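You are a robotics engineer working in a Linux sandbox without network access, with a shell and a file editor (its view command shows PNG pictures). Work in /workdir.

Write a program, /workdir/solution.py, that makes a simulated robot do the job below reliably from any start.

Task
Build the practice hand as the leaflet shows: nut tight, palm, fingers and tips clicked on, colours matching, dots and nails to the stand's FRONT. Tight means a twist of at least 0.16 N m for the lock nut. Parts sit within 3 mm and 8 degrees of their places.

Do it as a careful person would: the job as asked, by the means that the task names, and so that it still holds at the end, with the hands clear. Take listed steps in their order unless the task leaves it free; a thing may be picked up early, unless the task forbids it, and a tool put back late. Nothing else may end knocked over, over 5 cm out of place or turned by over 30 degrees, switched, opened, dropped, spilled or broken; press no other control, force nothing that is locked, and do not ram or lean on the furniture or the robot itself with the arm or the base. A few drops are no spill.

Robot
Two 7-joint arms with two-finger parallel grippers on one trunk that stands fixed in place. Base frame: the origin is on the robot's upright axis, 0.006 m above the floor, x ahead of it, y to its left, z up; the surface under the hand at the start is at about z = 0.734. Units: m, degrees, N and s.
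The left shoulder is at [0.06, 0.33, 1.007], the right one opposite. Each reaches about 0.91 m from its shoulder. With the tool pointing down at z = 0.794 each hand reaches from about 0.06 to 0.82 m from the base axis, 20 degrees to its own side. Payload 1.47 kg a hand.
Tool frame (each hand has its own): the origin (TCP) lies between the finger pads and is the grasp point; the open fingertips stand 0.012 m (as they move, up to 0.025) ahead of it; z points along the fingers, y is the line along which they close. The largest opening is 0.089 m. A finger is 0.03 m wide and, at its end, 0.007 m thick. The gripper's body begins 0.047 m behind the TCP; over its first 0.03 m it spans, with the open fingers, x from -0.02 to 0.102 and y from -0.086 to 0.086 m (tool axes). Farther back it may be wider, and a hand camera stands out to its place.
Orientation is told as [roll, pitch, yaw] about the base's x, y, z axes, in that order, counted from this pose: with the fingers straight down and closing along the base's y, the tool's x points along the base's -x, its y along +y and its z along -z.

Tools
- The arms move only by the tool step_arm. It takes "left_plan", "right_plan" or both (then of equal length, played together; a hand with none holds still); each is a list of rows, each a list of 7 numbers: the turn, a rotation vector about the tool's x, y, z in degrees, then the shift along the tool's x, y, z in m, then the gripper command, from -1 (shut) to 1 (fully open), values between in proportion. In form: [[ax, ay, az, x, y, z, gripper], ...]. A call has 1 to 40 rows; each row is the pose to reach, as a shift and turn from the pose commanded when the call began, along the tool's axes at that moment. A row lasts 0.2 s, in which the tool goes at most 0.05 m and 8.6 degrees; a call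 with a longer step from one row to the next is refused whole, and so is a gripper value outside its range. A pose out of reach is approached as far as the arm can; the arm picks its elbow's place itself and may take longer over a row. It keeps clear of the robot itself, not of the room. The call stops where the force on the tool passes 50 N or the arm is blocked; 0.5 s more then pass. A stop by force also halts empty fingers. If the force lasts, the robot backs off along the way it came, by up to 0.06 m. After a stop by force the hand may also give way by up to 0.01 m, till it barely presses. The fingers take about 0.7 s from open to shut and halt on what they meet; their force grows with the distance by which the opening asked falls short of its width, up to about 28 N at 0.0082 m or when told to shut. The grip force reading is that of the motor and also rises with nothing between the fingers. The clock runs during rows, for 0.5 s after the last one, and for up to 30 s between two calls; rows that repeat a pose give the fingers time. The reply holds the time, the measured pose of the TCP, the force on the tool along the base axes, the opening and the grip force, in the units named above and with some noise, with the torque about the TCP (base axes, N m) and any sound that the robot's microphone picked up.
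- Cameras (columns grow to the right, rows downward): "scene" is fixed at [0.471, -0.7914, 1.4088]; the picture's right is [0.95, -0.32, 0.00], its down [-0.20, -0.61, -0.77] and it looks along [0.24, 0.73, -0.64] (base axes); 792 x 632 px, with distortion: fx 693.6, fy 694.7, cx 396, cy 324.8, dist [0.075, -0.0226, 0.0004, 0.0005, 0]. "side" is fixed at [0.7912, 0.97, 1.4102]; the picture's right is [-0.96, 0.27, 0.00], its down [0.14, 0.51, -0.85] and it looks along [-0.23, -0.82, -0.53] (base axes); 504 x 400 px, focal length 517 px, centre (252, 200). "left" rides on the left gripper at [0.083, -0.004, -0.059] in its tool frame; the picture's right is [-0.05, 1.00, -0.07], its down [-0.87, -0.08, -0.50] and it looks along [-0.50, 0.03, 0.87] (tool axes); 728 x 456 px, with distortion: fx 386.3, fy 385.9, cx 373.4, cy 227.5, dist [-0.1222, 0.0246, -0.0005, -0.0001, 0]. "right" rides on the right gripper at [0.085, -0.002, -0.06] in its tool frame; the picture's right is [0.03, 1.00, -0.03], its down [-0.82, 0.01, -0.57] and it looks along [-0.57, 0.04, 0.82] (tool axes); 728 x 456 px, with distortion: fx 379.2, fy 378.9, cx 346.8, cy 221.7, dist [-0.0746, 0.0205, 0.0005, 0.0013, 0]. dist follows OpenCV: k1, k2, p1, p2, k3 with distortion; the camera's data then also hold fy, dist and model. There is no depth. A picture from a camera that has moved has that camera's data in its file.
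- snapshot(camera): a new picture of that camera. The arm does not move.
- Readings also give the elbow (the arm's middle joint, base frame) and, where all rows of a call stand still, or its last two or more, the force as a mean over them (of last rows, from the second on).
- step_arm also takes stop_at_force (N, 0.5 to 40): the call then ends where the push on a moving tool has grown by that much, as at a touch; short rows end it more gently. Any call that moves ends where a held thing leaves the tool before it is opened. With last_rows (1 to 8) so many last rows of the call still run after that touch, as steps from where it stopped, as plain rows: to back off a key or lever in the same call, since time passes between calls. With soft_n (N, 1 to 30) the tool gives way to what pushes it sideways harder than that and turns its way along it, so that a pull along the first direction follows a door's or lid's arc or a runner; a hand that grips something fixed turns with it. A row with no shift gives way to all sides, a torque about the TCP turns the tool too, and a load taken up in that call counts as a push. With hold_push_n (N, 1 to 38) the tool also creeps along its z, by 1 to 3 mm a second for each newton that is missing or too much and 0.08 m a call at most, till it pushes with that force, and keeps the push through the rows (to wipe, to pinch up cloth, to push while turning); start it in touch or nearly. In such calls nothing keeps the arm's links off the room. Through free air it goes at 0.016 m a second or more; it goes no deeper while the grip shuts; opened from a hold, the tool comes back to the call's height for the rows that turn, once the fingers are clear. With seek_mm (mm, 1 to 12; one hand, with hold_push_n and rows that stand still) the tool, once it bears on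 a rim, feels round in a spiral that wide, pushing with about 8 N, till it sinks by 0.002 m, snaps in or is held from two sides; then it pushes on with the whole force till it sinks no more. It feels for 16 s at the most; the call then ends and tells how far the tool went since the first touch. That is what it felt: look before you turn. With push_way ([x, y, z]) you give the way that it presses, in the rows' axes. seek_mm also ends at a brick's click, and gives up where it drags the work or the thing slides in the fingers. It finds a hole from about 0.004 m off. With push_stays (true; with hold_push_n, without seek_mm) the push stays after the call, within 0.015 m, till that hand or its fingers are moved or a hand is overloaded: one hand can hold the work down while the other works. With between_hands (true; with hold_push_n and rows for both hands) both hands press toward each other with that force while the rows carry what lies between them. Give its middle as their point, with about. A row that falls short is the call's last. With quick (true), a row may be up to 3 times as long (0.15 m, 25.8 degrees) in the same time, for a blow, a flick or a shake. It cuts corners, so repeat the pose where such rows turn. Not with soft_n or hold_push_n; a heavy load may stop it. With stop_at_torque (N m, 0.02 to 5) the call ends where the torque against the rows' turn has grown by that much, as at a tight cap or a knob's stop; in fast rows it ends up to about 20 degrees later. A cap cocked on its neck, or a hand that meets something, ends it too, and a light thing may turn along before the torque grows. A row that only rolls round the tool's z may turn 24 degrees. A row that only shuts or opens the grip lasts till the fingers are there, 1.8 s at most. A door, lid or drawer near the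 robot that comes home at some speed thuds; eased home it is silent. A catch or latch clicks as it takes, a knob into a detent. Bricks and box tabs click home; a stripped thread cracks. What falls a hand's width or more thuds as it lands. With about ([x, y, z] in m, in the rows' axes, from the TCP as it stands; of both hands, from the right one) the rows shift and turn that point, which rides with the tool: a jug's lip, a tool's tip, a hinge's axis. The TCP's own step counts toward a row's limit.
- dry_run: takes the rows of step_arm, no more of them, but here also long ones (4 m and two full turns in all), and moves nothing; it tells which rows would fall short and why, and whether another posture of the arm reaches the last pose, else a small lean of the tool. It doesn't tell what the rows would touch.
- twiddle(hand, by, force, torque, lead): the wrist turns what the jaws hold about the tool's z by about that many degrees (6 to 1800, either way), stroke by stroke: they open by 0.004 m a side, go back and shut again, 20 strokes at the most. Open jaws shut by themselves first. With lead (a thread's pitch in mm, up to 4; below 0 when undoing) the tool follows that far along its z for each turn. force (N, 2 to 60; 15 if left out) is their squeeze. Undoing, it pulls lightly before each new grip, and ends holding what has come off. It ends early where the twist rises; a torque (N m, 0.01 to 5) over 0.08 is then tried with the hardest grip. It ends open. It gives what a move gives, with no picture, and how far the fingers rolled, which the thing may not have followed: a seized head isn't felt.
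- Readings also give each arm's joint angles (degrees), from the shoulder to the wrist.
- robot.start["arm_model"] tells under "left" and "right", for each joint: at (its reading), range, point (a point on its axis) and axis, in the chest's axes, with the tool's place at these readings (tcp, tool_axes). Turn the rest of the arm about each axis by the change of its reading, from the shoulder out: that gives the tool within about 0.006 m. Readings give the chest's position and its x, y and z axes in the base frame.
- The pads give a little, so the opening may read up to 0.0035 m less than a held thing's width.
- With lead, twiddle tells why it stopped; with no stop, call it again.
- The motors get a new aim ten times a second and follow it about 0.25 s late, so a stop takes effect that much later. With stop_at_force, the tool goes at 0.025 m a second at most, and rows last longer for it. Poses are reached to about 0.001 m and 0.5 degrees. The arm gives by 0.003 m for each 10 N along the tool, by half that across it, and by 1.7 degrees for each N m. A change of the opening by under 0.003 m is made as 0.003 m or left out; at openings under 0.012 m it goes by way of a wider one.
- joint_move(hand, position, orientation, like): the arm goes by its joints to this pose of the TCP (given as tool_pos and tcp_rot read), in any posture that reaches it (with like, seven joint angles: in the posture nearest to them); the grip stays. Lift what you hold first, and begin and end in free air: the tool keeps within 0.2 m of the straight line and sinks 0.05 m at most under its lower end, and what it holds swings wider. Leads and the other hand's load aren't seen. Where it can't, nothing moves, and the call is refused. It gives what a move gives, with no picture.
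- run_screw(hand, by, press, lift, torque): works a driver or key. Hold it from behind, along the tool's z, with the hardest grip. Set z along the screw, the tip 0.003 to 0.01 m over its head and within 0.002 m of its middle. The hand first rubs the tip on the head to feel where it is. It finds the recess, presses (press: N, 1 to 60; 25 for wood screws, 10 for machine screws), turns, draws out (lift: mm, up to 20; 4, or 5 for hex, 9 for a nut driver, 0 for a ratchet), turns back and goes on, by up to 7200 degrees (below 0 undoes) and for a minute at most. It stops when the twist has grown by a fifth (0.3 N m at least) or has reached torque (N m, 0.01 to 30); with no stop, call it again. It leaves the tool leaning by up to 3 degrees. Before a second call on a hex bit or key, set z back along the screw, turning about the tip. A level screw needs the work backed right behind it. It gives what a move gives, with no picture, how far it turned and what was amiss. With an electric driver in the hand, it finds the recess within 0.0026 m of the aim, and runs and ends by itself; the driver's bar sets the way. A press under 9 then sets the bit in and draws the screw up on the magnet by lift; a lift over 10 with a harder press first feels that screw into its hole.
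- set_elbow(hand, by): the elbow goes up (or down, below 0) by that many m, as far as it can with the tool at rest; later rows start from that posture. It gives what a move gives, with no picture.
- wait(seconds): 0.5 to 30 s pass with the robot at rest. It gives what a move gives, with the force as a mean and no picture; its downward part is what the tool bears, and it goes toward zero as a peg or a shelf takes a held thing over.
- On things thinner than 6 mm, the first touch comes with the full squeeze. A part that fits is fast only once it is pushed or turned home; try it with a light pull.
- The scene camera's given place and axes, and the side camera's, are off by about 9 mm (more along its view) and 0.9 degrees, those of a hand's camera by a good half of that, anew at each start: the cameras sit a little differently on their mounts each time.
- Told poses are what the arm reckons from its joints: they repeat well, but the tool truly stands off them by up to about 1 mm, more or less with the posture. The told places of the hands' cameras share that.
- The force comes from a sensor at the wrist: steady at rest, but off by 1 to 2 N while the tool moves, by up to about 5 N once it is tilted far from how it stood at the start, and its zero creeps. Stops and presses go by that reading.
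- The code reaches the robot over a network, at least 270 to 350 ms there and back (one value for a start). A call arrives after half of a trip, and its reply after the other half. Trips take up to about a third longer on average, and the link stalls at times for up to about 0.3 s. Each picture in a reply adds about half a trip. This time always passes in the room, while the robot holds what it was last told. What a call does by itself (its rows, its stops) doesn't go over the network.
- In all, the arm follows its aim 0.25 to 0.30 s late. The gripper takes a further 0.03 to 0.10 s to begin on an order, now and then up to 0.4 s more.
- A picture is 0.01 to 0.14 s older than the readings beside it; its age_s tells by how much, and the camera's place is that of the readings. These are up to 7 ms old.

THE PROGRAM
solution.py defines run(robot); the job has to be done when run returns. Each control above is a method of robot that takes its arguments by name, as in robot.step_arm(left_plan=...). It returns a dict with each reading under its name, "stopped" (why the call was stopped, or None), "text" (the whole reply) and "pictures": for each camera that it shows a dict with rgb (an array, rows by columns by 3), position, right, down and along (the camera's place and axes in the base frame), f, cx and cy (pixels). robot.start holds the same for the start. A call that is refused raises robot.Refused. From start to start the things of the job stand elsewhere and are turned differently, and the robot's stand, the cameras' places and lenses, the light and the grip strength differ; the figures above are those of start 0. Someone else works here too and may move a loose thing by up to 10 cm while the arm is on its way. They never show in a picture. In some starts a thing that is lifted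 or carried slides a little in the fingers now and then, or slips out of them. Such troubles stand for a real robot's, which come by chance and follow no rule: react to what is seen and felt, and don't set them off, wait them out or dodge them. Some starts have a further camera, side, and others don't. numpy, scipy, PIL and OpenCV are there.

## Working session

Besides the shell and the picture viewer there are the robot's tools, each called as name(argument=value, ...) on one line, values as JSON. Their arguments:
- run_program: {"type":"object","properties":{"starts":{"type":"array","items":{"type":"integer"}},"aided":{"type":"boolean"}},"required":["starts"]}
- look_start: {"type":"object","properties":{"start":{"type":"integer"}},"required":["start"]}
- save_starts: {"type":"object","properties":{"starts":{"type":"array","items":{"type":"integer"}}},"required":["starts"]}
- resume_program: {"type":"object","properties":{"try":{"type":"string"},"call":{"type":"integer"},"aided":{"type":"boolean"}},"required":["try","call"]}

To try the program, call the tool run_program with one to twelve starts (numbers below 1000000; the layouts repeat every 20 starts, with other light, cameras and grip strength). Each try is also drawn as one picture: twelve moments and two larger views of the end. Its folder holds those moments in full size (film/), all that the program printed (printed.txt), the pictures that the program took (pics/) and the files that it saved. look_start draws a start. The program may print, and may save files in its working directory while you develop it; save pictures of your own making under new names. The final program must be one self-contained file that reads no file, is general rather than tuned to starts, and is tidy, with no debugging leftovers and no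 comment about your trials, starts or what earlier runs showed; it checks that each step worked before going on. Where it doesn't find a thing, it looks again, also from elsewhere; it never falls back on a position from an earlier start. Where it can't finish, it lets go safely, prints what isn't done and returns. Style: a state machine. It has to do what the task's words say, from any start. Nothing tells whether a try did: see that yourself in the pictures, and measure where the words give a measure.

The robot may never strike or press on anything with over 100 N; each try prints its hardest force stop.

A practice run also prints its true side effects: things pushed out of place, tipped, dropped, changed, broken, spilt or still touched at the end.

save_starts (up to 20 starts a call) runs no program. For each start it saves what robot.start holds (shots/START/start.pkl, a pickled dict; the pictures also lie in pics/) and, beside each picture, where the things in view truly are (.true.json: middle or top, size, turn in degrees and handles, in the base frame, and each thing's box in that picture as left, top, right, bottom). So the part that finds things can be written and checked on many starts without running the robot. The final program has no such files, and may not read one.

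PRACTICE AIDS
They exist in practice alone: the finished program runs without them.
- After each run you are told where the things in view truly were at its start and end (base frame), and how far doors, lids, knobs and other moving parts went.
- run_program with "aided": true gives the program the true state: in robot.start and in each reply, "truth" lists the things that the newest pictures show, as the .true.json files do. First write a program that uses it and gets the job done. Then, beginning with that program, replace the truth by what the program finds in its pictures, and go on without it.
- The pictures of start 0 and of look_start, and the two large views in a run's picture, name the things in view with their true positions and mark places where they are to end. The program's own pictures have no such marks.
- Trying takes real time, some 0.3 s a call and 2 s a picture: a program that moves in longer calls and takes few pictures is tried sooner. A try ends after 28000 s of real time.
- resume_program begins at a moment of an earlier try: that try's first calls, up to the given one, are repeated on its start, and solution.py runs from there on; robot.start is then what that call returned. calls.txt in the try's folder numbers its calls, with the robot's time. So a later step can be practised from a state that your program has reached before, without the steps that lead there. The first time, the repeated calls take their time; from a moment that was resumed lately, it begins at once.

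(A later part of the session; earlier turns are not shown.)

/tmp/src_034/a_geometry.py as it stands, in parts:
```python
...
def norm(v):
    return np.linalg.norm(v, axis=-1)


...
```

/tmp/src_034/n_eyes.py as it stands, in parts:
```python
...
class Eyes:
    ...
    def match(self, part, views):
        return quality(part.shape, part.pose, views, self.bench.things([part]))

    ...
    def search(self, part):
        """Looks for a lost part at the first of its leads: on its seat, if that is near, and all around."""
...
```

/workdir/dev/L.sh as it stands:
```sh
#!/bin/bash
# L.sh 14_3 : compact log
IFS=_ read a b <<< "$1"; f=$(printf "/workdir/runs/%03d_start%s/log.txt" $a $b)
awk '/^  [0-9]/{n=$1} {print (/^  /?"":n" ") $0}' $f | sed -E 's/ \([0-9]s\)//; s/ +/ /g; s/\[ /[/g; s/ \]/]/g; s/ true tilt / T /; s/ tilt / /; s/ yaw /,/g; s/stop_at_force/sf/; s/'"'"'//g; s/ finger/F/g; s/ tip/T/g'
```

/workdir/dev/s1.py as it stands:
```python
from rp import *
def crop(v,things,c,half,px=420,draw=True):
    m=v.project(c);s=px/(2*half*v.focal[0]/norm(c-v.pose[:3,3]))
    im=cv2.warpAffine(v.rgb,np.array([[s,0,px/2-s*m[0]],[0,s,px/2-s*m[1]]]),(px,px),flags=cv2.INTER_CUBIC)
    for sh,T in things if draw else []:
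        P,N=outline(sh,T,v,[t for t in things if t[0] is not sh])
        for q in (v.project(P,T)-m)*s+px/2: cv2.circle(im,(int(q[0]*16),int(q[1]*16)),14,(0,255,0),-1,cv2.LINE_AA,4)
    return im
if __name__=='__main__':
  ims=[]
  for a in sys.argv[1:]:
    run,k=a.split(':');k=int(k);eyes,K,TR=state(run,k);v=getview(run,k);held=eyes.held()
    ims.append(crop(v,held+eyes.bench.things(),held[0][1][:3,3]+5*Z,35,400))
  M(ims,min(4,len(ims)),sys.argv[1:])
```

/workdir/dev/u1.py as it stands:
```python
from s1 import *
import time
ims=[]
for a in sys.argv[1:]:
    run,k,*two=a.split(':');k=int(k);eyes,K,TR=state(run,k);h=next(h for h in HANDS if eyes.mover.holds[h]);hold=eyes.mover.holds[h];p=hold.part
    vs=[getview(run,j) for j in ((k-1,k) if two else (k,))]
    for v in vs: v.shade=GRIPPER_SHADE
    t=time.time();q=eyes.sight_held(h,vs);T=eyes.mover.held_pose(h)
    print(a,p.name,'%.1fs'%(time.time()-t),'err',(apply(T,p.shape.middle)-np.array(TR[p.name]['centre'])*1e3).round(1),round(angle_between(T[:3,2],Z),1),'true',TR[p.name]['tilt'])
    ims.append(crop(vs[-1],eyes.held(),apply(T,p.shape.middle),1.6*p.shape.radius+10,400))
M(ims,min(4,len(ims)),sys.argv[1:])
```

run_program(starts=[600,601,602,603,604,605,607,608,609,610,611,613], aided=true)

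```text
start 600: the program ran to its end; ended at 2585 s after 1429 calls; force stops 0; side effects: none; picture: runs/034_start600/film.png
truly, at the start (base frame, m): wrist collar middle [0.56, 0.197, 0.746], turned -127.0 degrees; wrist sleeve middle [0.517, -0.298, 0.764], turned 105.0 degrees; lock nut middle [0.652, 0.278, 0.748], turned 5.0 degrees; practice palm middle [0.743, -0.163, 0.793], turned -94.0 degrees; practice thumb middle [0.787, 0.272, 0.752], turned -136.0 degrees; practice index finger middle [0.758, 0.341, 0.769], turned 104.0 degrees; practice middle finger middle [0.755, 0.12, 0.774], turned -98.0 degrees; practice ring finger middle [0.754, 0.286, 0.771], turned 0.0 degrees; practice little finger middle [0.746, 0.203, 0.749], turned 82.0 degrees; red nail fingertip middle [0.669, -0.256, 0.751], turned 2.0 degrees; pink nail fingertip middle [0.57, -0.179, 0.75], turned 153.0 degrees; purple nail fingertip middle [0.56, -0.105, 0.75], turned -41.0 degrees; teal nail fingertip middle [0.699, -0.319, 0.75], turned 20.0 degrees; yellow nail fingertip middle [0.71, -0.444, 0.741], turned 75.0 degrees; staff t-shirt middle [0.749, 0.561, 0.784], its own corners (two of the hem, then the upper outer ends) [[0.799, 0.657, 0.74], [0.778, 0.626, 0.739], [0.716, 0.66, 0.769], [0.731, 0.659, 0.742]], the middle of its top edge [0.724, 0.504, 0.816], 12% lying open; wash tub middle [0.743, 0.558, 0.774], turned -4.0 degrees
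truly, at the end (base frame, m): wrist collar middle [0.695, 0.014, 0.769], turned -28.0 degrees; wrist sleeve middle [0.695, 0.014, 0.794], turned 19.0 degrees; lock nut middle [0.695, 0.014, 0.826], turned -141.0 degrees; practice palm middle [0.694, 0.001, 0.885], turned -95.0 degrees; practice thumb middle [0.69, -0.047, 0.898], turned -94.0 degrees; practice index finger middle [0.692, -0.02, 0.952], turned -96.0 degrees; practice middle finger middle [0.694, 0.003, 0.956], turned -95.0 degrees; practice ring finger middle [0.696, 0.026, 0.953], turned -95.0 degrees; practice little finger middle [0.698, 0.049, 0.946], turned -95.0 degrees; red nail fingertip middle [0.69, -0.047, 0.926], turned -93.0 degrees; pink nail fingertip middle [0.692, -0.02, 0.988], turned -95.0 degrees; purple nail fingertip middle [0.694, 0.003, 0.997], turned -94.0 degrees; teal nail fingertip middle [0.696, 0.025, 0.99], turned -96.0 degrees; yellow nail fingertip middle [0.698, 0.049, 0.975], turned -95.0 degrees; guest towel middle [0.602, -0.56, 0.755], its own corners [[0.561, -0.509, 0.737], [0.616, -0.576, 0.74], [0.673, -0.665, 0.739], [0.661, -0.458, 0.739]], 35% lying open
pick: the thumb tip slipped out of the jaws
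pick: the thumb tip is no longer where it was
locate: the little tip is not where it seemed to be
The practice hand is built.

start 601: the program ran to its end; ended at 2409 s after 1270 calls; force stops 0; side effects: none; picture: runs/034_start601/film.png
truly, at the start (base frame, m): wrist collar middle [0.605, 0.308, 0.762], turned -22.0 degrees; wrist sleeve middle [0.578, -0.123, 0.781], turned -1.0 degrees; lock nut middle [0.657, 0.379, 0.761], turned -134.0 degrees; practice palm middle [0.726, -0.055, 0.773], turned 26.0 degrees; practice thumb middle [0.697, 0.31, 0.765], turned -163.0 degrees; practice index finger middle [0.771, 0.422, 0.783], turned 84.0 degrees; practice middle finger middle [0.767, 0.2, 0.787], turned 113.0 degrees; practice ring finger middle [0.773, 0.39, 0.784], turned 138.0 degrees; practice little finger middle [0.776, 0.272, 0.777], turned -129.0 degrees; red nail fingertip middle [0.586, -0.316, 0.757], turned 26.0 degrees; pink nail fingertip middle [0.599, -0.244, 0.763], turned -49.0 degrees; purple nail fingertip middle [0.586, 0.052, 0.763], turned 122.0 degrees; teal nail fingertip middle [0.552, -0.314, 0.755], turned -178.0 degrees; yellow nail fingertip middle [0.675, -0.317, 0.754], turned -152.0 degrees; practice hand stand middle [0.707, 0.106, 0.809], turned -96.0 degrees; practice hand board middle [0.717, 0.105, 0.755], turned -96.0 degrees
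truly, at the end (base frame, m): wrist collar middle [0.707, 0.107, 0.782], turned 39.0 degrees; wrist sleeve middle [0.706, 0.107, 0.807], turned 13.0 degrees; lock nut middle [0.706, 0.107, 0.839], turned 89.0 degrees; practice palm middle [0.705, 0.093, 0.899], turned -96.0 degrees; practice thumb middle [0.7, 0.046, 0.911], turned -96.0 degrees; practice index finger middle [0.703, 0.073, 0.965], turned -96.0 degrees; practice middle finger middle [0.705, 0.096, 0.97], turned -96.0 degrees; practice ring finger middle [0.707, 0.118, 0.967], turned -95.0 degrees; practice little finger middle [0.71, 0.141, 0.959], turned -95.0 degrees; red nail fingertip middle [0.699, 0.046, 0.938], turned -97.0 degrees; pink nail fingertip middle [0.702, 0.073, 1.0], turned -99.0 degrees; purple nail fingertip middle [0.704, 0.096, 1.01], turned -99.0 degrees; teal nail fingertip middle [0.707, 0.119, 1.003], turned -98.0 degrees; yellow nail fingertip middle [0.709, 0.141, 0.989], turned -92.0 degrees; guest towel middle [0.592, -0.465, 0.768], its own corners [[0.553, -0.412, 0.75], [0.606, -0.481, 0.753], [0.659, -0.572, 0.753], [0.654, -0.365, 0.752]], 35% lying open
The practice hand is built.

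start 602: the program ran to its end; ended at 2264 s after 1248 calls; force stops 0; side effects: none; picture: runs/034_start602/film.png
truly, at the start (base frame, m): wrist collar middle [0.623, 0.362, 0.754], turned -85.0 degrees; wrist sleeve middle [0.827, 0.026, 0.773], turned 8.0 degrees; lock nut middle [0.581, 0.464, 0.753], turned 24.0 degrees; practice palm middle [0.75, 0.026, 0.798], turned -85.0 degrees; practice thumb middle [0.786, 0.394, 0.757], turned -55.0 degrees; practice index finger middle [0.678, 0.54, 0.756], turned 104.0 degrees; practice middle finger middle [0.705, 0.321, 0.779], turned 19.0 degrees; practice ring finger middle [0.683, 0.484, 0.776], turned -153.0 degrees; practice little finger middle [0.686, 0.363, 0.769], turned -24.0 degrees; red nail fingertip middle [0.694, 0.018, 0.757], turned 79.0 degrees; pink nail fingertip middle [0.695, -0.127, 0.755], turned 168.0 degrees; purple nail fingertip middle [0.558, 0.108, 0.756], turned 50.0 degrees; teal nail fingertip middle [0.661, -0.049, 0.755], turned -61.0 degrees; yellow nail fingertip middle [0.655, 0.02, 0.754], turned 98.0 degrees; practice hand stand middle [0.674, 0.194, 0.801], turned -85.0 degrees; practice hand board middle [0.684, 0.194, 0.747], turned -85.0 degrees
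truly, at the end (base frame, m): wrist collar middle [0.674, 0.194, 0.774], turned -56.0 degrees; wrist sleeve middle [0.673, 0.194, 0.799], turned 45.0 degrees; lock nut middle [0.674, 0.194, 0.831], turned -93.0 degrees; practice palm middle [0.675, 0.18, 0.891], turned -85.0 degrees; practice thumb middle [0.679, 0.133, 0.903], turned -85.0 degrees; practice index finger middle [0.676, 0.159, 0.957], turned -86.0 degrees; practice middle finger middle [0.674, 0.182, 0.962], turned -86.0 degrees; practice ring finger middle [0.673, 0.205, 0.959], turned -86.0 degrees; practice little finger middle [0.671, 0.228, 0.951], turned -86.0 degrees; red nail fingertip middle [0.678, 0.133, 0.93], turned -85.0 degrees; pink nail fingertip middle [0.676, 0.159, 0.992], turned -88.0 degrees; purple nail fingertip middle [0.674, 0.182, 1.001], turned -86.0 degrees; teal nail fingertip middle [0.672, 0.205, 0.995], turned -88.0 degrees; yellow nail fingertip middle [0.67, 0.228, 0.981], turned -89.0 degrees; guest towel middle [0.674, -0.389, 0.76], its own corners [[0.625, -0.345, 0.742], [0.69, -0.402, 0.745], [0.761, -0.481, 0.745], [0.715, -0.279, 0.745]], 35% lying open; practice hand stand middle [0.674, 0.194, 0.801], turned -85.0 degrees
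locate: the thumb tip is not where it seemed to be
The practice hand is built.

start 603: the program ran to its end; ended at 2503 s after 1371 calls; force stops 0; side effects: none; picture: runs/034_start603/film.png
truly, at the start (base frame, m): wrist collar middle [0.523, 0.268, 0.745], turned -135.0 degrees; wrist sleeve middle [0.712, -0.279, 0.768], turned -12.0 degrees; lock nut middle [0.603, 0.334, 0.748], turned 132.0 degrees; practice palm middle [0.765, -0.107, 0.793], turned -86.0 degrees; practice thumb middle [0.682, 0.325, 0.752], turned 31.0 degrees; practice index finger middle [0.703, 0.384, 0.769], turned -57.0 degrees; practice middle finger middle [0.723, 0.188, 0.774], turned 128.0 degrees; practice ring finger middle [0.714, 0.339, 0.771], turned -62.0 degrees; practice little finger middle [0.711, 0.226, 0.763], turned -58.0 degrees; red nail fingertip middle [0.553, -0.149, 0.743], turned -89.0 degrees; pink nail fingertip middle [0.744, -0.32, 0.75], turned 113.0 degrees; purple nail fingertip middle [0.588, -0.085, 0.75], turned 165.0 degrees; teal nail fingertip middle [0.606, -0.343, 0.747], turned -149.0 degrees; yellow nail fingertip middle [0.843, -0.081, 0.749], turned 85.0 degrees; staff t-shirt middle [0.672, 0.61, 0.784], its own corners (two of the hem, then the upper outer ends) [[0.708, 0.712, 0.74], [0.692, 0.679, 0.739], [0.625, 0.704, 0.769], [0.64, 0.705, 0.742]], the middle of its top edge [0.654, 0.55, 0.816], 12% lying open; wash tub middle [0.666, 0.607, 0.774], turned 4.0 degrees
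truly, at the end (base frame, m): wrist collar middle [0.693, 0.062, 0.769], turned -59.0 degrees; wrist sleeve middle [0.692, 0.062, 0.794], turned 19.0 degrees; lock nut middle [0.693, 0.062, 0.826], turned 12.0 degrees; practice palm middle [0.693, 0.049, 0.885], turned -87.0 degrees; practice thumb middle [0.696, 0.001, 0.898], turned -85.0 degrees; practice index finger middle [0.694, 0.028, 0.952], turned -85.0 degrees; practice middle finger middle [0.693, 0.051, 0.956], turned -87.0 degrees; practice ring finger middle [0.692, 0.074, 0.953], turned -87.0 degrees; practice little finger middle [0.691, 0.097, 0.946], turned -87.0 degrees; red nail fingertip middle [0.695, 0.001, 0.925], turned -86.0 degrees; pink nail fingertip middle [0.694, 0.028, 0.987], turned -85.0 degrees; purple nail fingertip middle [0.693, 0.051, 0.996], turned -87.0 degrees; teal nail fingertip middle [0.691, 0.074, 0.99], turned -88.0 degrees; yellow nail fingertip middle [0.69, 0.096, 0.975], turned -84.0 degrees; guest towel middle [0.679, -0.52, 0.755], its own corners [[0.631, -0.475, 0.737], [0.695, -0.534, 0.74], [0.764, -0.614, 0.74], [0.723, -0.411, 0.739]], 35% lying open; staff t-shirt middle [0.672, 0.61, 0.784], its own corners (two of the hem, then the upper outer ends) [[0.708, 0.712, 0.74], [0.692, 0.679, 0.739], [0.625, 0.704, 0.769], [0.64, 0.705, 0.742]], the middle of its top edge [0.654, 0.55, 0.816], 12% lying open
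put_on: the little finger slipped out of the jaws
set_down: the middle tip slipped out of the jaws
The practice hand is built.

start 604: the program ran to its end; ended at 2356 s after 1310 calls; force stops 0; side effects: none; picture: runs/034_start604/film.png
truly, at the start (base frame, m): wrist collar middle [0.582, 0.078, 0.764], turned 89.0 degrees; wrist sleeve middle [0.657, -0.312, 0.783], turned -139.0 degrees; lock nut middle [0.647, 0.334, 0.763], turned 98.0 degrees; practice palm middle [0.704, -0.14, 0.772], turned -27.0 degrees; practice thumb middle [0.79, 0.288, 0.767], turned 127.0 degrees; practice index finger middle [0.762, 0.389, 0.785], turned 173.0 degrees; practice middle finger middle [0.753, 0.191, 0.766], turned 111.0 degrees; practice ring finger middle [0.746, 0.332, 0.786], turned -73.0 degrees; practice little finger middle [0.741, 0.22, 0.779], turned 2.0 degrees; red nail fingertip middle [0.573, -0.152, 0.767], turned -155.0 degrees; pink nail fingertip middle [0.601, -0.293, 0.765], turned 84.0 degrees; purple nail fingertip middle [0.578, -0.016, 0.766], turned 11.0 degrees; teal nail fingertip middle [0.583, -0.196, 0.765], turned -134.0 degrees; yellow nail fingertip middle [0.78, -0.108, 0.764], turned 138.0 degrees; practice hand stand middle [0.702, 0.062, 0.812], turned -94.0 degrees
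truly, at the end (base frame, m): wrist collar middle [0.702, 0.063, 0.784], turned 158.0 degrees; wrist sleeve middle [0.702, 0.062, 0.809], turned -103.0 degrees; lock nut middle [0.702, 0.062, 0.841], turned -37.0 degrees; practice palm middle [0.701, 0.049, 0.901], turned -94.0 degrees; practice thumb middle [0.698, 0.001, 0.913], turned -93.0 degrees; practice index finger middle [0.699, 0.028, 0.967], turned -93.0 degrees; practice middle finger middle [0.701, 0.051, 0.972], turned -97.0 degrees; practice ring finger middle [0.702, 0.074, 0.969], turned -93.0 degrees; practice little finger middle [0.704, 0.097, 0.961], turned -92.0 degrees; red nail fingertip middle [0.697, 0.002, 0.94], turned -92.0 degrees; pink nail fingertip middle [0.699, 0.028, 1.003], turned -94.0 degrees; purple nail fingertip middle [0.7, 0.051, 1.011], turned -94.0 degrees; teal nail fingertip middle [0.702, 0.074, 1.006], turned -97.0 degrees; yellow nail fingertip middle [0.703, 0.097, 0.991], turned -94.0 degrees; guest towel middle [0.612, -0.514, 0.77], its own corners [[0.571, -0.463, 0.752], [0.627, -0.529, 0.756], [0.684, -0.618, 0.755], [0.67, -0.411, 0.755]], 35% lying open
pick: the middle tip is no longer where it was
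The practice hand is built.

start 605: the program ran to its end; ended at 2352 s after 1272 calls; force stops 0; side effects: none; picture: runs/034_start605/film.png
truly, at the start (base frame, m): wrist collar middle [0.535, 0.234, 0.755], turned -74.0 degrees; wrist sleeve middle [0.741, -0.242, 0.777], turned -115.0 degrees; lock nut middle [0.593, 0.38, 0.757], turned 112.0 degrees; practice palm middle [0.766, -0.038, 0.802], turned -85.0 degrees; practice thumb middle [0.658, 0.305, 0.761], turned -60.0 degrees; practice index finger middle [0.687, 0.464, 0.779], turned -135.0 degrees; practice middle finger middle [0.717, 0.259, 0.76], turned 123.0 degrees; practice ring finger middle [0.687, 0.41, 0.76], turned -178.0 degrees; practice little finger middle [0.705, 0.291, 0.773], turned 41.0 degrees; red nail fingertip middle [0.611, -0.082, 0.76], turned 1.0 degrees; pink nail fingertip middle [0.6, -0.185, 0.759], turned 94.0 degrees; purple nail fingertip middle [0.634, -0.023, 0.759], turned -110.0 degrees; teal nail fingertip middle [0.612, -0.29, 0.751], turned 46.0 degrees; yellow nail fingertip middle [0.554, -0.072, 0.75], turned 119.0 degrees; staff t-shirt middle [0.655, 0.677, 0.793], its own corners (two of the hem, then the upper outer ends) [[0.689, 0.78, 0.749], [0.673, 0.746, 0.749], [0.606, 0.77, 0.778], [0.621, 0.771, 0.751]], the middle of its top edge [0.639, 0.617, 0.826], 12% lying open; wash tub middle [0.649, 0.673, 0.783], turned 5.0 degrees
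truly, at the end (base frame, m): wrist collar middle [0.691, 0.129, 0.778], turned 7.0 degrees; wrist sleeve middle [0.691, 0.13, 0.803], turned -77.0 degrees; lock nut middle [0.69, 0.13, 0.835], turned 21.0 degrees; practice palm middle [0.692, 0.116, 0.894], turned -85.0 degrees; practice thumb middle [0.696, 0.069, 0.907], turned -85.0 degrees; practice index finger middle [0.693, 0.095, 0.961], turned -86.0 degrees; practice middle finger middle [0.691, 0.118, 0.966], turned -86.0 degrees; practice ring finger middle [0.689, 0.141, 0.963], turned -87.0 degrees; practice little finger middle [0.687, 0.164, 0.955], turned -82.0 degrees; red nail fingertip middle [0.695, 0.069, 0.934], turned -87.0 degrees; pink nail fingertip middle [0.693, 0.095, 0.997], turned -87.0 degrees; purple nail fingertip middle [0.691, 0.118, 1.006], turned -85.0 degrees; teal nail fingertip middle [0.689, 0.141, 1.0], turned -83.0 degrees; yellow nail fingertip middle [0.687, 0.164, 0.985], turned -85.0 degrees; guest towel middle [0.69, -0.453, 0.764], its own corners [[0.642, -0.409, 0.746], [0.707, -0.466, 0.749], [0.778, -0.545, 0.749], [0.732, -0.342, 0.748]], 35% lying open
pick: the thumb finger is no longer where it was
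The practice hand is built.

start 607: the program ran to its end; ended at 2521 s after 1390 calls; force stops 0; side effects: none; picture: runs/034_start607/film.png
truly, at the start (base frame, m): wrist collar middle [0.555, 0.314, 0.755], turned -12.0 degrees; wrist sleeve middle [0.711, -0.167, 0.778], turned -32.0 degrees; lock nut middle [0.645, 0.337, 0.758], turned -28.0 degrees; practice palm middle [0.79, -0.147, 0.769], turned -131.0 degrees; practice thumb middle [0.594, 0.192, 0.762], turned 112.0 degrees; practice index finger middle [0.731, 0.387, 0.76], turned -46.0 degrees; practice middle finger middle [0.75, 0.148, 0.784], turned -7.0 degrees; practice ring finger middle [0.733, 0.33, 0.781], turned 33.0 degrees; practice little finger middle [0.747, 0.232, 0.759], turned -77.0 degrees; red nail fingertip middle [0.597, -0.242, 0.757], turned 70.0 degrees; pink nail fingertip middle [0.666, -0.371, 0.752], turned 22.0 degrees; purple nail fingertip middle [0.709, -0.084, 0.76], turned -161.0 degrees; teal nail fingertip middle [0.657, -0.152, 0.76], turned -73.0 degrees; yellow nail fingertip middle [0.73, -0.331, 0.759], turned -110.0 degrees; guest towel middle [0.701, -0.535, 0.765], its own corners [[0.654, -0.49, 0.746], [0.717, -0.549, 0.75], [0.785, -0.63, 0.749], [0.746, -0.426, 0.749]], 35% lying open
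truly, at the end (base frame, m): wrist collar middle [0.722, 0.047, 0.779], turned -174.0 degrees; wrist sleeve middle [0.722, 0.047, 0.804], turned 39.0 degrees; lock nut middle [0.722, 0.047, 0.836], turned -117.0 degrees; practice palm middle [0.723, 0.033, 0.895], turned -88.0 degrees; practice thumb middle [0.725, -0.014, 0.908], turned -86.0 degrees; practice index finger middle [0.724, 0.013, 0.962], turned -88.0 degrees; practice middle finger middle [0.723, 0.036, 0.966], turned -89.0 degrees; practice ring finger middle [0.722, 0.059, 0.963], turned -89.0 degrees; practice little finger middle [0.721, 0.082, 0.956], turned -85.0 degrees; red nail fingertip middle [0.724, -0.014, 0.935], turned -91.0 degrees; pink nail fingertip middle [0.723, 0.013, 0.997], turned -88.0 degrees; purple nail fingertip middle [0.722, 0.035, 1.006], turned -90.0 degrees; teal nail fingertip middle [0.722, 0.058, 1.001], turned -89.0 degrees; yellow nail fingertip middle [0.721, 0.081, 0.985], turned -82.0 degrees; guest towel middle [0.701, -0.535, 0.765], its own corners [[0.654, -0.49, 0.746], [0.717, -0.549, 0.75], [0.785, -0.63, 0.749], [0.746, -0.426, 0.749]], 35% lying open; staff t-shirt middle [0.707, 0.596, 0.793], its own corners (two of the hem, then the upper outer ends) [[0.745, 0.697, 0.749], [0.728, 0.664, 0.749], [0.662, 0.69, 0.779], [0.677, 0.691, 0.752]], the middle of its top edge [0.689, 0.536, 0.826], 12% lying open
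pick: the thumb tip is no longer where it was
The practice hand is built.

start 608: the program ran to its end; ended at 2337 s after 1283 calls; force stops 0; side effects: none; picture: runs/034_start608/film.png
truly, at the start (base frame, m): wrist collar middle [0.628, 0.309, 0.764], turned -75.0 degrees; wrist sleeve middle [0.725, -0.216, 0.783], turned -177.0 degrees; lock nut middle [0.58, 0.377, 0.763], turned 125.0 degrees; practice palm middle [0.713, -0.032, 0.773], turned -12.0 degrees; practice thumb middle [0.739, 0.33, 0.767], turned 106.0 degrees; practice index finger middle [0.674, 0.446, 0.784], turned 49.0 degrees; practice middle finger middle [0.708, 0.258, 0.765], turned -86.0 degrees; practice ring finger middle [0.687, 0.402, 0.786], turned 69.0 degrees; practice little finger middle [0.698, 0.293, 0.778], turned -59.0 degrees; red nail fingertip middle [0.679, -0.156, 0.766], turned 19.0 degrees; pink nail fingertip middle [0.587, -0.083, 0.765], turned -40.0 degrees; purple nail fingertip middle [0.559, 0.04, 0.765], turned -114.0 degrees; teal nail fingertip middle [0.841, -0.071, 0.765], turned 158.0 degrees; yellow nail fingertip middle [0.706, -0.272, 0.76], turned -74.0 degrees; staff t-shirt middle [0.637, 0.672, 0.798], its own corners (two of the hem, then the upper outer ends) [[0.67, 0.775, 0.754], [0.654, 0.741, 0.754], [0.587, 0.765, 0.784], [0.602, 0.766, 0.756]], the middle of its top edge [0.621, 0.612, 0.831], 12% lying open; wash tub middle [0.631, 0.668, 0.789], turned 6.0 degrees
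truly, at the end (base frame, m): wrist collar middle [0.674, 0.124, 0.784], turned -3.0 degrees; wrist sleeve middle [0.674, 0.124, 0.809], turned -150.0 degrees; lock nut middle [0.674, 0.124, 0.841], turned 41.0 degrees; practice palm middle [0.675, 0.111, 0.9], turned -85.0 degrees; practice thumb middle [0.68, 0.064, 0.913], turned -85.0 degrees; practice index finger middle [0.677, 0.09, 0.967], turned -84.0 degrees; practice middle finger middle [0.675, 0.113, 0.971], turned -87.0 degrees; practice ring finger middle [0.673, 0.136, 0.968], turned -83.0 degrees; practice little finger middle [0.671, 0.159, 0.961], turned -84.0 degrees; red nail fingertip middle [0.679, 0.064, 0.94], turned -84.0 degrees; pink nail fingertip middle [0.677, 0.09, 1.003], turned -81.0 degrees; purple nail fingertip middle [0.675, 0.113, 1.011], turned -87.0 degrees; teal nail fingertip middle [0.672, 0.136, 1.005], turned -78.0 degrees; yellow nail fingertip middle [0.671, 0.159, 0.99], turned -85.0 degrees; guest towel middle [0.678, -0.458, 0.769], its own corners [[0.63, -0.414, 0.751], [0.695, -0.471, 0.755], [0.767, -0.549, 0.754], [0.719, -0.347, 0.754]], 35% lying open; staff t-shirt middle [0.637, 0.672, 0.798], its own corners (two of the hem, then the upper outer ends) [[0.67, 0.775, 0.754], [0.654, 0.741, 0.754], [0.587, 0.765, 0.784], [0.602, 0.766, 0.756]], the middle of its top edge [0.621, 0.612, 0.831], 12% lying open
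The practice hand is built.

start 609: the program ran to its end; ended at 5142 s after 3195 calls; force stops 0; side effects: hand ring tip on the floor; picture: runs/034_start609/film.png
truly, at the start (base frame, m): wrist collar middle [0.825, 0.132, 0.756], turned -3.0 degrees; wrist sleeve middle [0.6, -0.093, 0.775], turned 42.0 degrees; lock nut middle [0.603, 0.425, 0.755], turned -85.0 degrees; practice palm middle [0.773, -0.011, 0.8], turned -102.0 degrees; practice thumb middle [0.59, 0.138, 0.759], turned -140.0 degrees; practice index finger middle [0.716, 0.461, 0.757], turned -78.0 degrees; practice middle finger middle [0.726, 0.28, 0.781], turned -7.0 degrees; practice ring finger middle [0.738, 0.41, 0.757], turned -93.0 degrees; practice little finger middle [0.741, 0.348, 0.756], turned 112.0 degrees; red nail fingertip middle [0.648, -0.149, 0.758], turned 138.0 degrees; pink nail fingertip middle [0.6, -0.039, 0.757], turned 37.0 degrees; purple nail fingertip middle [0.603, 0.017, 0.757], turned 127.0 degrees; teal nail fingertip middle [0.656, -0.26, 0.749], turned 13.0 degrees; yellow nail fingertip middle [0.715, -0.036, 0.756], turned 124.0 degrees
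truly, at the end (base frame, m): wrist collar middle [0.702, 0.156, 0.776], turned 32.0 degrees; wrist sleeve middle [0.702, 0.156, 0.801], turned 81.0 degrees; lock nut middle [0.702, 0.156, 0.833], turned -171.0 degrees; practice palm middle [0.703, 0.142, 0.892], turned -86.0 degrees; practice thumb middle [0.707, 0.095, 0.905], turned -86.0 degrees; practice index finger middle [0.705, 0.122, 0.959], turned -88.0 degrees; practice middle finger middle [0.703, 0.145, 0.963], turned -85.0 degrees; practice ring finger middle [0.701, 0.168, 0.96], turned -86.0 degrees; practice little finger middle [0.699, 0.19, 0.953], turned -87.0 degrees; red nail fingertip middle [0.706, 0.095, 0.933], turned -87.0 degrees; pink nail fingertip middle [0.704, 0.121, 0.994], turned -86.0 degrees; purple nail fingertip middle [0.702, 0.145, 1.003], turned -86.0 degrees; teal nail fingertip middle [0.487, 0.08, 0.009], turned 124.0 degrees; yellow nail fingertip middle [0.699, 0.19, 0.982], turned -85.0 degrees; guest towel middle [0.699, -0.427, 0.762], its own corners [[0.651, -0.383, 0.743], [0.716, -0.44, 0.747], [0.787, -0.519, 0.746], [0.742, -0.317, 0.746]], 35% lying open
pick: the thumb tip is no longer where it was
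put_on: the ring tip slipped out of the jaws
Not done: ring tip

start 610: the program ran to its end; ended at 2332 s after 1285 calls; force stops 0; side effects: none; picture: runs/034_start610/film.png
truly, at the start (base frame, m): wrist collar middle [0.574, 0.066, 0.75], turned -43.0 degrees; wrist sleeve middle [0.529, -0.137, 0.765], turned -139.0 degrees; lock nut middle [0.637, 0.325, 0.749], turned 75.0 degrees; practice palm middle [0.766, -0.149, 0.76], turned 100.0 degrees; practice thumb middle [0.793, 0.217, 0.753], turned 153.0 degrees; practice index finger middle [0.746, 0.385, 0.771], turned 20.0 degrees; practice middle finger middle [0.718, 0.152, 0.775], turned -6.0 degrees; practice ring finger middle [0.744, 0.327, 0.772], turned -140.0 degrees; practice little finger middle [0.722, 0.228, 0.765], turned 140.0 degrees; red nail fingertip middle [0.7, -0.226, 0.753], turned -175.0 degrees; pink nail fingertip middle [0.696, -0.299, 0.751], turned -121.0 degrees; purple nail fingertip middle [0.725, -0.043, 0.751], turned 6.0 degrees; teal nail fingertip middle [0.567, -0.347, 0.748], turned -165.0 degrees; yellow nail fingertip middle [0.632, -0.224, 0.75], turned 86.0 degrees; practice hand stand middle [0.687, 0.051, 0.797], turned -91.0 degrees
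truly, at the end (base frame, m): wrist collar middle [0.685, 0.054, 0.77], turned 66.0 degrees; wrist sleeve middle [0.685, 0.053, 0.795], turned -112.0 degrees; lock nut middle [0.685, 0.053, 0.827], turned -51.0 degrees; practice palm middle [0.686, 0.039, 0.887], turned -87.0 degrees; practice thumb middle [0.688, -0.008, 0.899], turned -87.0 degrees; practice index finger middle [0.687, 0.019, 0.953], turned -88.0 degrees; practice middle finger middle [0.686, 0.042, 0.958], turned -87.0 degrees; practice ring finger middle [0.685, 0.065, 0.955], turned -88.0 degrees; practice little finger middle [0.684, 0.088, 0.947], turned -88.0 degrees; red nail fingertip middle [0.687, -0.008, 0.926], turned -83.0 degrees; pink nail fingertip middle [0.686, 0.019, 0.989], turned -87.0 degrees; purple nail fingertip middle [0.685, 0.042, 0.997], turned -89.0 degrees; teal nail fingertip middle [0.684, 0.065, 0.992], turned -87.0 degrees; yellow nail fingertip middle [0.683, 0.088, 0.977], turned -86.0 degrees; guest towel middle [0.624, -0.528, 0.756], its own corners [[0.58, -0.48, 0.738], [0.639, -0.543, 0.741], [0.701, -0.629, 0.741], [0.677, -0.423, 0.74]], 35% lying open
pick: the thumb finger is no longer where it was
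The practice hand is built.

start 611: the program ran to its end; ended at 3112 s after 1615 calls; force stops 0; side effects: none; picture: runs/034_start611/film.png
truly, at the start (base frame, m): wrist collar middle [0.846, 0.173, 0.75], turned 61.0 degrees; wrist sleeve middle [0.685, -0.352, 0.764], turned 135.0 degrees; lock nut middle [0.661, 0.335, 0.749], turned 103.0 degrees; practice palm middle [0.745, -0.114, 0.794], turned -93.0 degrees; practice thumb middle [0.821, 0.108, 0.753], turned 160.0 degrees; practice index finger middle [0.755, 0.39, 0.77], turned -111.0 degrees; practice middle finger middle [0.753, 0.169, 0.775], turned -143.0 degrees; practice ring finger middle [0.762, 0.312, 0.751], turned -134.0 degrees; practice little finger middle [0.749, 0.238, 0.764], turned -89.0 degrees; red nail fingertip middle [0.563, -0.149, 0.752], turned 153.0 degrees; pink nail fingertip middle [0.531, -0.31, 0.746], turned 58.0 degrees; purple nail fingertip middle [0.581, -0.026, 0.751], turned -151.0 degrees; teal nail fingertip middle [0.582, -0.314, 0.75], turned -39.0 degrees; yellow nail fingertip middle [0.675, -0.22, 0.749], turned -148.0 degrees; guest towel middle [0.608, -0.513, 0.755], its own corners [[0.567, -0.462, 0.737], [0.623, -0.528, 0.741], [0.681, -0.617, 0.74], [0.666, -0.41, 0.74]], 35% lying open; practice hand stand middle [0.696, 0.063, 0.797], turned -93.0 degrees
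truly, at the end (base frame, m): wrist collar middle [0.696, 0.063, 0.77], turned 82.0 degrees; wrist sleeve middle [0.696, 0.063, 0.795], turned -159.0 degrees; lock nut middle [0.696, 0.063, 0.827], turned 6.0 degrees; practice palm middle [0.695, 0.049, 0.886], turned -92.0 degrees; practice thumb middle [0.693, 0.002, 0.898], turned -92.0 degrees; practice index finger middle [0.694, 0.028, 0.952], turned -93.0 degrees; practice middle finger middle [0.695, 0.051, 0.957], turned -95.0 degrees; practice ring finger middle [0.696, 0.074, 0.954], turned -94.0 degrees; practice little finger middle [0.697, 0.097, 0.946], turned -92.0 degrees; red nail fingertip middle [0.693, 0.002, 0.926], turned -90.0 degrees; pink nail fingertip middle [0.694, 0.028, 0.988], turned -89.0 degrees; purple nail fingertip middle [0.695, 0.051, 0.997], turned -92.0 degrees; teal nail fingertip middle [0.696, 0.074, 0.992], turned -90.0 degrees; yellow nail fingertip middle [0.697, 0.097, 0.976], turned -92.0 degrees; guest towel middle [0.608, -0.513, 0.755], its own corners [[0.567, -0.462, 0.737], [0.623, -0.528, 0.741], [0.681, -0.617, 0.74], [0.666, -0.41, 0.74]], 35% lying open
put_on: the palm doesn't show its colour to the front
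locate: the palm is not where it seemed to be
pick: the thumb finger is no longer where it was
put_on: the middle finger slipped out of the jaws
put_on: the index tip slipped out of the jaws
The practice hand is built.

start 613: the program ran to its end; ended at 2425 s after 1310 calls; force stops 0; side effects: none; picture: runs/034_start613/film.png
truly, at the start (base frame, m): wrist collar middle [0.553, 0.237, 0.753], turned -178.0 degrees; wrist sleeve middle [0.592, -0.065, 0.772], turned 110.0 degrees; lock nut middle [0.606, 0.42, 0.752], turned -136.0 degrees; practice palm middle [0.75, -0.036, 0.797], turned -88.0 degrees; practice thumb middle [0.802, 0.306, 0.756], turned -5.0 degrees; practice index finger middle [0.708, 0.467, 0.773], turned -1.0 degrees; practice middle finger middle [0.718, 0.247, 0.778], turned 108.0 degrees; practice ring finger middle [0.711, 0.412, 0.775], turned -61.0 degrees; practice little finger middle [0.698, 0.282, 0.753], turned 83.0 degrees; red nail fingertip middle [0.648, -0.292, 0.746], turned 124.0 degrees; pink nail fingertip middle [0.836, -0.034, 0.754], turned 10.0 degrees; purple nail fingertip middle [0.571, 0.008, 0.754], turned 24.0 degrees; teal nail fingertip middle [0.692, -0.152, 0.753], turned 129.0 degrees; yellow nail fingertip middle [0.757, -0.241, 0.752], turned -105.0 degrees; practice hand stand middle [0.683, 0.135, 0.8], turned -88.0 degrees; practice hand board middle [0.693, 0.136, 0.745], turned -88.0 degrees
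truly, at the end (base frame, m): wrist collar middle [0.681, 0.135, 0.773], turned -67.0 degrees; wrist sleeve middle [0.681, 0.135, 0.798], turned 146.0 degrees; lock nut middle [0.681, 0.135, 0.83], turned 131.0 degrees; practice palm middle [0.682, 0.121, 0.889], turned -88.0 degrees; practice thumb middle [0.683, 0.074, 0.901], turned -89.0 degrees; practice index finger middle [0.682, 0.1, 0.955], turned -89.0 degrees; practice middle finger middle [0.682, 0.123, 0.96], turned -89.0 degrees; practice ring finger middle [0.681, 0.146, 0.957], turned -90.0 degrees; practice little finger middle [0.68, 0.169, 0.949], turned -90.0 degrees; red nail fingertip middle [0.683, 0.074, 0.929], turned -88.0 degrees; pink nail fingertip middle [0.682, 0.1, 0.991], turned -88.0 degrees; purple nail fingertip middle [0.681, 0.123, 1.0], turned -85.0 degrees; teal nail fingertip middle [0.68, 0.146, 0.994], turned -86.0 degrees; yellow nail fingertip middle [0.68, 0.17, 0.979], turned -87.0 degrees; guest towel middle [0.654, -0.447, 0.758], its own corners [[0.608, -0.401, 0.74], [0.67, -0.461, 0.744], [0.737, -0.543, 0.743], [0.701, -0.338, 0.743]], 35% lying open
set_down: the thumb tip slipped out of the jaws
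The practice hand is built.
```

```bash
cd /workdir; grep -B32 '!! put_on' runs/034_start609/log.txt | cut -c1-190; grep '^survey' runs/034_start609/log.txt | head -1; for r in runs/034_*; do if grep -q 'slipped out' $r/log.txt; then echo "$r: $(tail -1 $r/printed.txt | cut -c1-60)"; grep -B5 'slipped out' $r/log.txt | grep -E '^  |^!!' | awk '/^!!/{print "     ", prev3,"|",prev2, "|", prev, "|", $2,$3,$4; next} {prev3=prev2;prev2=prev; s=$0; sub(/ F .* w/," w",s); prev=s}'; fi; done | sed -E 's/ +/ /g' | cut -c1-260
```

```text
  1195 t2121 step_ r [574.3 106.3 860.5] F [ 0.1 -0.2  0. ] Tz-0.02 w22.4 {'stop_at_force': 10} 
  1196 t2122 joint r [605.5 -30.8 952.5] F [ 0.5 -0.3  0.3] Tz-0.05 w22.4  
  1197 t2124 joint r [ 590.4 -176.2 1024.3] F [0.4 0.  0. ] Tz-0.04 w22.4  
  1198 t2126 joint r [ 535.2 -302.9 1071.3] F [-0.2 -0.1  0.1] Tz-0.03 w22.4  
  1199 t2127 joint r [ 459.7 -395.4 1097.5] F [ 0.3 -0.3 -0.2] Tz0.01 w22.4  
  1200 t2130 joint l [ 533.7  348.1 1036.7] F [ 0.7 -1.2  1.4] Tz0.07 w22.8  
  1201 t2131 joint l [578.  242.9 957.2] F [ 0.4 -1.2  1.2] Tz0.07 w22.8  
  1202 t2132 joint l [559.4 103.4 857.8] F [ 0.5 -0.6  1.1] Tz0.00 w22.8  
  1204 snap left
  1205 t2136 joint l [563.1 107.1 851.7] F [ 0.7 -0.9  1.2] Tz0.03 w22.8  
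  1206 t2138 joint l [564.1 110.  849. ] F [ 0.5 -0.8  0.9] Tz0.00 w22.8  
  1207 t2139 joint l [563.2 110.5 850.6] F [ 0.5 -0.8  0.9] Tz-0.01 w22.8  
  1208 t2141 joint l [560.8 105.7 857.5] F [ 0.4 -0.8  1. ] Tz0.00 w22.8  
  1210 snap left
inspect (1s) ring tip [601.1  86.3 766.1] tilt 0.2 yaw 58.1 | err [ 1.1 -0.7  1.1] true tilt 0 yaw 59.0
plan (2s) ring tip: left merit 0.80 th60 ph-180 w15.9 cost 1.0 to [701.7 167.3 980.2] seats=True 
pick ring tip
  1211 t2146 step_ l [560.9 105.9 857.6] F [ 0.4 -0.6  1. ] Tz-0.01 w28.1  
  1212 t2148 joint l [566.1  89.5 888.8] F [ 0.2 -0.6  0.5] Tz-0.01 w28.1  
  1213 t2150 joint l [561.   66.7 813.5] F [ 0.3 -0.7  1.1] Tz0.02 w28.1  
  1214 t2152 joint l [578.3  49.4 796. ] F [ 0.3 -1.3  2.5] Tz0.10 w28.1  
  1216 snap left
confirm (0s) ring tip q0.71 [600.7  85.7 765.9] tilt 0.4 yaw 56.1 | err [ 0.7 -1.3  0.9] true tilt 0 yaw 59.0
  1217 t2156 step_ l [591.3  71.9 780. ] F [ 0.5 -1.2  2.6] Tz0.13 w28.1 {'stop_at_force': 5.0} 
  1218 t2157 step_ l [593.3  74.9 777.7] F [ 0.4 -1.4  2.7] Tz0.12 w28.1 {'stop_at_force': 5.0} 
  1219 t2158 step_ l [593.3  74.6 778.1] F [ 0.6 -1.3  3.4] Tz0.13 w15.5  
  1220 t2161 step_ l [593.8  74.6 818.4] F [ 0.5 -1.4  2.6] Tz0.12 w15.5 {'stop_at_force': 12} 
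  1221 snap left
sight_held (0s) q0.80 [601.1  85.8 806.6] tilt 3.2 yaw 56.3 | err [ 0.1 -1.2  0.6] true tilt 5 yaw 57.0 inhand [-18.2   0.2  25.6]
put_on left
  1222 t2166 joint l [617.9  69.7 931.1] F [ 0.5 -1.   1.6] Tz0.06 w0.0  {'stopped': 'stopped: the held thing left the tool', 'heard': 'thud'}
  1223 t2167 step_ l [617.9  69.6 930.9] F [ 0.3 -1.1  1.7] Tz0.05 w15.8  {'heard': 'thud, thud'}
!! put_on [ring tip] n1223: the ring tip slipped out of the jaws
survey (52s) board [703.4 155.3 749. ] -85.0 missing ['collar']
runs/034_start600: The practice hand is built.
 828 t1541 step_ r [626.1 124.2 773.2] w18.3 | 829 t1544 step_ r [626.1 124.3 813.5] w0.0 {'stop_at_force': 12} {'stopped': 'row 11: the held thing left the tool'} | 830 t1546 step_ r [626.2 124.3 813.7] w17.9 | pick [thumb tip]
runs/034_start603: The practice hand is built.
 715 t1348 joint l [707.3 189.9 950.6] w14.0 | 716 t1349 joint l [707. 189.1 950.5] w0.0 {'stopped': 'stopped: the held thing left the tool', 'heard': 'thud', 'differs': array([-12., -2., 5., 19., 2., -21., -3.])} | 717 t1350 step_ l [707. 189.1 950.5] w14.8 |
 1082 t1984 joint l [625.2 144.5 883.7] w16.8 | 1083 t1986 joint l [604.5 165.7 808.8] w0.0 {'stopped': 'stopped: the held thing left the tool'} | 1084 t1987 step_ l [604.1 165.5 808.7] w16.8 | set_down [middle tip]
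runs/034_start609: Not done: ring tip
 1221 snap left | 1222 t2166 joint l [617.9 69.7 931.1] w0.0 {'stopped': 'stopped: the held thing left the tool', 'heard': 'thud'} | 1223 t2167 step_ l [617.9 69.6 930.9] w15.8 {'heard': 'thud, thud'} | put_on [ring tip]
runs/034_start611: The practice hand is built.
 704 t1454 joint l [814.4 168.6 906. ] w16.3 | 705 t1457 joint l [790.8 132.1 949. ] w0.0 {'stopped': 'stopped: the held thing left the tool', 'heard': 'thud'} | 706 t1458 step_ l [790.8 132.1 949.1] w16.0 | put_on [middle finger]
 1205 snap right | 1206 t2363 joint r [645.8 -49.3 870.2] w0.0 {'stopped': 'stopped: the held thing left the tool'} | 1207 t2365 step_ r [645.8 -49.4 870. ] w16.0 | put_on [index tip]
runs/034_start613: The practice hand is built.
 785 t1496 joint r [621.3 9.3 821.8] w20.4 | 786 t1498 joint r [596.4 99.4 813.8] w0.0 {'stopped': 'stopped: the held thing left the tool', 'differs': array([-2., -3., -4., 1., 19., -2., -4.])} | 787 t1499 step_ r [601.4 94.7 815.5] w20.0 | set_down [thumb tip
```

```bash
cd /workdir/dev; ./L.sh 34_611 | grep -v '^ ' | awk '/inspect palm/{p=1} /inspect thumbF/{p=0} p' | cut -c1-200
```

```text
363 inspect palm [747.3 -114.8 793.4] 0.2,-93.4 | err [1.3 -0.8 -0.6] T 0,-93.0
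363 plan palm: right merit 0.97 th-50 ph-180 w35.6 cost -1.7 to [698.9 62.9 834.7] seats=True 
363 pick palm
371 confirm palm q0.73 [746.2 -115.1 793.2] 0.4,-93.5 | err [0.2 -1.1 -0.8] T 0,-93.0
376 sight_held (14s) q0.28 [746. -115.5 833.] 1.1,-93.5 | err [0. -1.5 30.] T 0,-93.0 inhand [43.2 -0.5 50.7]
376 put_on right
380 sight_held (14s) q0.25 [702.6 45.2 921.1] 2.9,-94.4 | err [-0.4 6.2 22.1] T 28,-96.0 inhand [42.6 1.1 53.1]
388 track s[0.58, 0.58, 0.58] [697.7 64.1] -93.5 true [696. 63.] -93.0
388 sight_held (32s) q0.23 [699.2 46.9 924.3] 3.1,-93.5 | err [0.2 6.9 23.3] T 31,-96.0 inhand [43.2 0.8 50.]
388 !! put_on [palm] n388: the palm doesnt show its colour to the front
388 withdraw left
388 withdraw right
392 set_down right
396 sight_held (14s) q0.21 [701.4 -78.1 832.] 1.4,-85.5 | err [-0.6 5.9 23.] T 26,-88.0 inhand [43.2 1.3 51.3]
397 release palm
410 !! locate [palm] n410: the palm is not where it seemed to be
410 withdraw left
410 withdraw right
422 search palm [714. -110.4 793.6] 0.2,-83.1 | err [2. -0.4 -0.4] T 0,-83.0
434 inspect palm [713.8 -110.2 793.4] 0.3,-83.1 | err [1.8 -0.2 -0.6] T 0,-83.0
434 plan palm: left merit 0.99 th50 ph-180 w35.6 cost -1.7 to [697.7 64.1 834.7] seats=True 
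434 pick palm
442 confirm palm q0.85 [713.8 -109. 793.5] 0.2,-83.0 | err [1.8 1. -0.5] T 0,-83.0
447 sight_held q0.74 [714.3 -108.4 833.7] 0.3,-83.0 | err [1.3 0.6 0.7] T 0,-83.0 inhand [-43. 0.3 50.5]
447 put_on left
450 sight_held q0.79 [696.9 49.6 916.7] 0.2,-93.7 | err [0.9 0.6 -0.3] T 0,-94.0 inhand [-42.7 0.3 50.5]
458 track s[0.58, 0.58, 0.58] [698.4 62.5] -92.5 true [696. 63.] -93.0
458 sight_held q0.69 [697.2 50.8 908.7] 0.3,-93.5 | err [1.2 0.8 0.7] T 0,-94.0 inhand [-42.8 0.2 50.2]
458 aim 2 [698.9 74.5 900.1] move [0.3 -1.5 -22.6] turn [-0. 0.2 1.2]
461 track s[0.57, 0.57, 0.57] [698.6 62.4] -92.5 true [696. 63.] -93.0
461 sight_held q0.70 [698. 49.8 904.8] 0.4,-92.3 | err [1. 0.8 -0.2] T 0,-93.0 inhand [-43.2 0.3 50.4]
461 aim 2 [699.1 74.7 900.4] move [-0. -0.3 -18.9] turn [-0.1 0.2 -0.]
464 bear 6 load [-0.4 -0.1 0.1] turned [0. 0.1 -0.1] off [-1.7 0.4 8.9]
464 slide_on palm k0 True off [-1.7 0.4 8.9]
465 bear 6 load [2.5 -1. 1.3] turned [0.2 0.2 -0.] off [-1.6 0.3 5.2]
466 bear 11 load [2.1 -0.6 5.5] turned [0.2 0.4 0.2] off [-1.9 0.9 0.8]
467 bear 16 load [1. -0.1 15.4] turned [0. 0.4 0.] off [-1.9 0.8 0.6]
468 bear 21 load [0.5 -0.6 19.6] turned [-0.2 0.4 0.] off [-1.6 0.2 -0.3] CLICK
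469 release palm clicks 1 off [-1.6 0.2 -0.3]
473 track s[0.63, 0.63, 0.63] [698.4 62.6] -92.5 true [696. 63.] -93.0
473 on_seat palm q0.69 [0.2 -1.2 -0.2] [-0.3 -0.3 -0.] SEAT [697.8 49. 885.7] 0.0,-92.5 | err [2.8 0. -0.3] T 0,-92.0
```

```bash
cd /workdir/dev; cat > u3.py <<'E'
import re,glob,numpy as np
for r in sorted(glob.glob('/workdir/runs/0[23][0-9]_*')):
    if int(r.split('/')[-1][:3])<22: continue
    try: L=open(r+'/log.txt').read().split('\n')
    except: continue
    b=next((l for l in L if l.startswith('survey')),None)
    if not b: continue
    m=re.search(r'board \[(.*?)\] (\S+)',b);B=np.array(m[1].split(),float);a=np.radians(float(m[2]));R=np.array([[np.cos(a),np.sin(a),0],[-np.sin(a),np.cos(a),0],[0,0,1]])
    f=lambda l:(R@(np.array(re.search(r'\[(.*?)\]',l)[1].split(),float)-B)).round().astype(int)
    for i,l in enumerate(L):
        if 'slipped out' in l:
            name=re.search(r'\[(.*?)\]',l)[1];mv=[x for x in L[max(0,i-12):i] if re.match(r'  \d+ t',x)]
            nx=next((x for x in L[i:] if re.match(r'(search|inspect) \(\d+s\) '+name+r' \[',x)),None)
            print(r[-12:],l.split()[1],name,f(mv[-3]),f(mv[-2]),'->',nx and f(nx),nx and int(np.linalg.norm((f(nx)-f(mv[-2]))[:2])))
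E
python u3.py; timeout 300 python u1.py 34_611:376 34_611:380 34_611:388:2
```

```text
022_start104 put_on thumb finger [-124  -76  357] [-52 -55 324] -> None None
023_start215 pick little finger [-200   34   30] [-199   34   64] -> [-193   59    8] 25
024_start200 put_on thumb finger [  59 -102  298] [ 64 -66 248] -> None None
024_start205 put_on thumb finger [-100  -67  306] [-76 -53 301] -> [-40 -67  10] 38
024_start205 set_down thumb finger [-104  -89  109] [-112  -85  190] -> [-86   1  10] 89
024_start210 set_down ring tip [-100  -59   67] [-100  -59   68] -> [-90 -66   8] 12
024_start211 set_down thumb finger [-115  -75   91] [-150  -55  127] -> [-35 -83  10] 118
024_start211 set_down index tip [ 309 -100   83] [278 -77 109] -> [ 290 -125    8] 49
024_start213 put_on index finger [-144   15  340] [ 36  -7 254] -> [72 89  5] 102
024_start213 set_down middle tip [-116  -73   66] [-114  -74   52] -> [-111  -74   16] 3
024_start213 set_down little tip [ -3 -80 167] [ -57 -125   62] -> [ -91 -107    7] 38
028_start300 set_down index finger [-200  -79  143] [-149  -71  110] -> [-178 -119    9] 56
028_start300 put_on ring finger [-202   65  218] [-202   65  218] -> [-173  109   10] 52
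028_start304 set_down index tip [155   3  69] [155   2  33] -> [171   3   7] 16
028_start305 pick thumb finger [-119  -77   32] [-119  -77   72] -> [-142 -113   10] 42
028_start306 set_down ring finger [-267   27   83] [-218   -1  129] -> [-201  -37    9] 39
028_start306 pick index tip [  36 -111   31] [  37 -111   59] -> [  48 -129    7] 21
028_start316 put_on sleeve [ 187 -160   73] [ 93 -82 171] -> [  54 -111   22] 48
029_start401 hand_over palm [121  -7  74] [110 -10 108] -> [151  19  14] 50
029_start403 put_on collar [-218 -158   64] [-109  -78  158] -> [-103  -67    7] 12
031_start507 set_down thumb tip [ 165 -118   84] [ 110 -129   63] -> None None
031_start516 put_on ring finger [-290   -1  116] [-289    0  117] -> [-235    4    9] 54
031_start516 set_down ring finger [-127  -20  146] [-127  -20  146] -> [-102   57    8] 80
031_start516 set_down little tip [ 151 -119   74] [ 151 -119   38] -> [ 162 -126    7] 13
034_start600 pick thumb tip [-104  -77   31] [-104  -77   72] -> [-92 -93   9] 20
034_start603 put_on little finger [-126   23  208] [-125   22  208] -> [-153  -15    8] 46
034_start603 set_down middle tip [-87 -62 142] [-109  -81   67] -> [-110  -77   16] 4
034_start609 put_on ring tip [  71 -116   69] [ 78 -93 182] -> None None
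034_start611 put_on middle finger [-113  110  164] [-75  89 206] -> [-49 117   9] 38
034_start611 put_on index tip [140  -6  71] [115 -45 128] -> [255 -30   8] 140
034_start613 set_down thumb tip [123 -67  76] [ 32 -88  68] -> [  12 -113    9] 32
34_611:376 palm 14.6s err [ 0.  -1.5 30. ] 1.1 true 0
34_611:380 palm 14.6s err [-0.4  5.8 21.7] 2.8 true 28
34_611:388:2 palm 32.6s err [-0.3  6.6 20.7] 0.2 true 31
```

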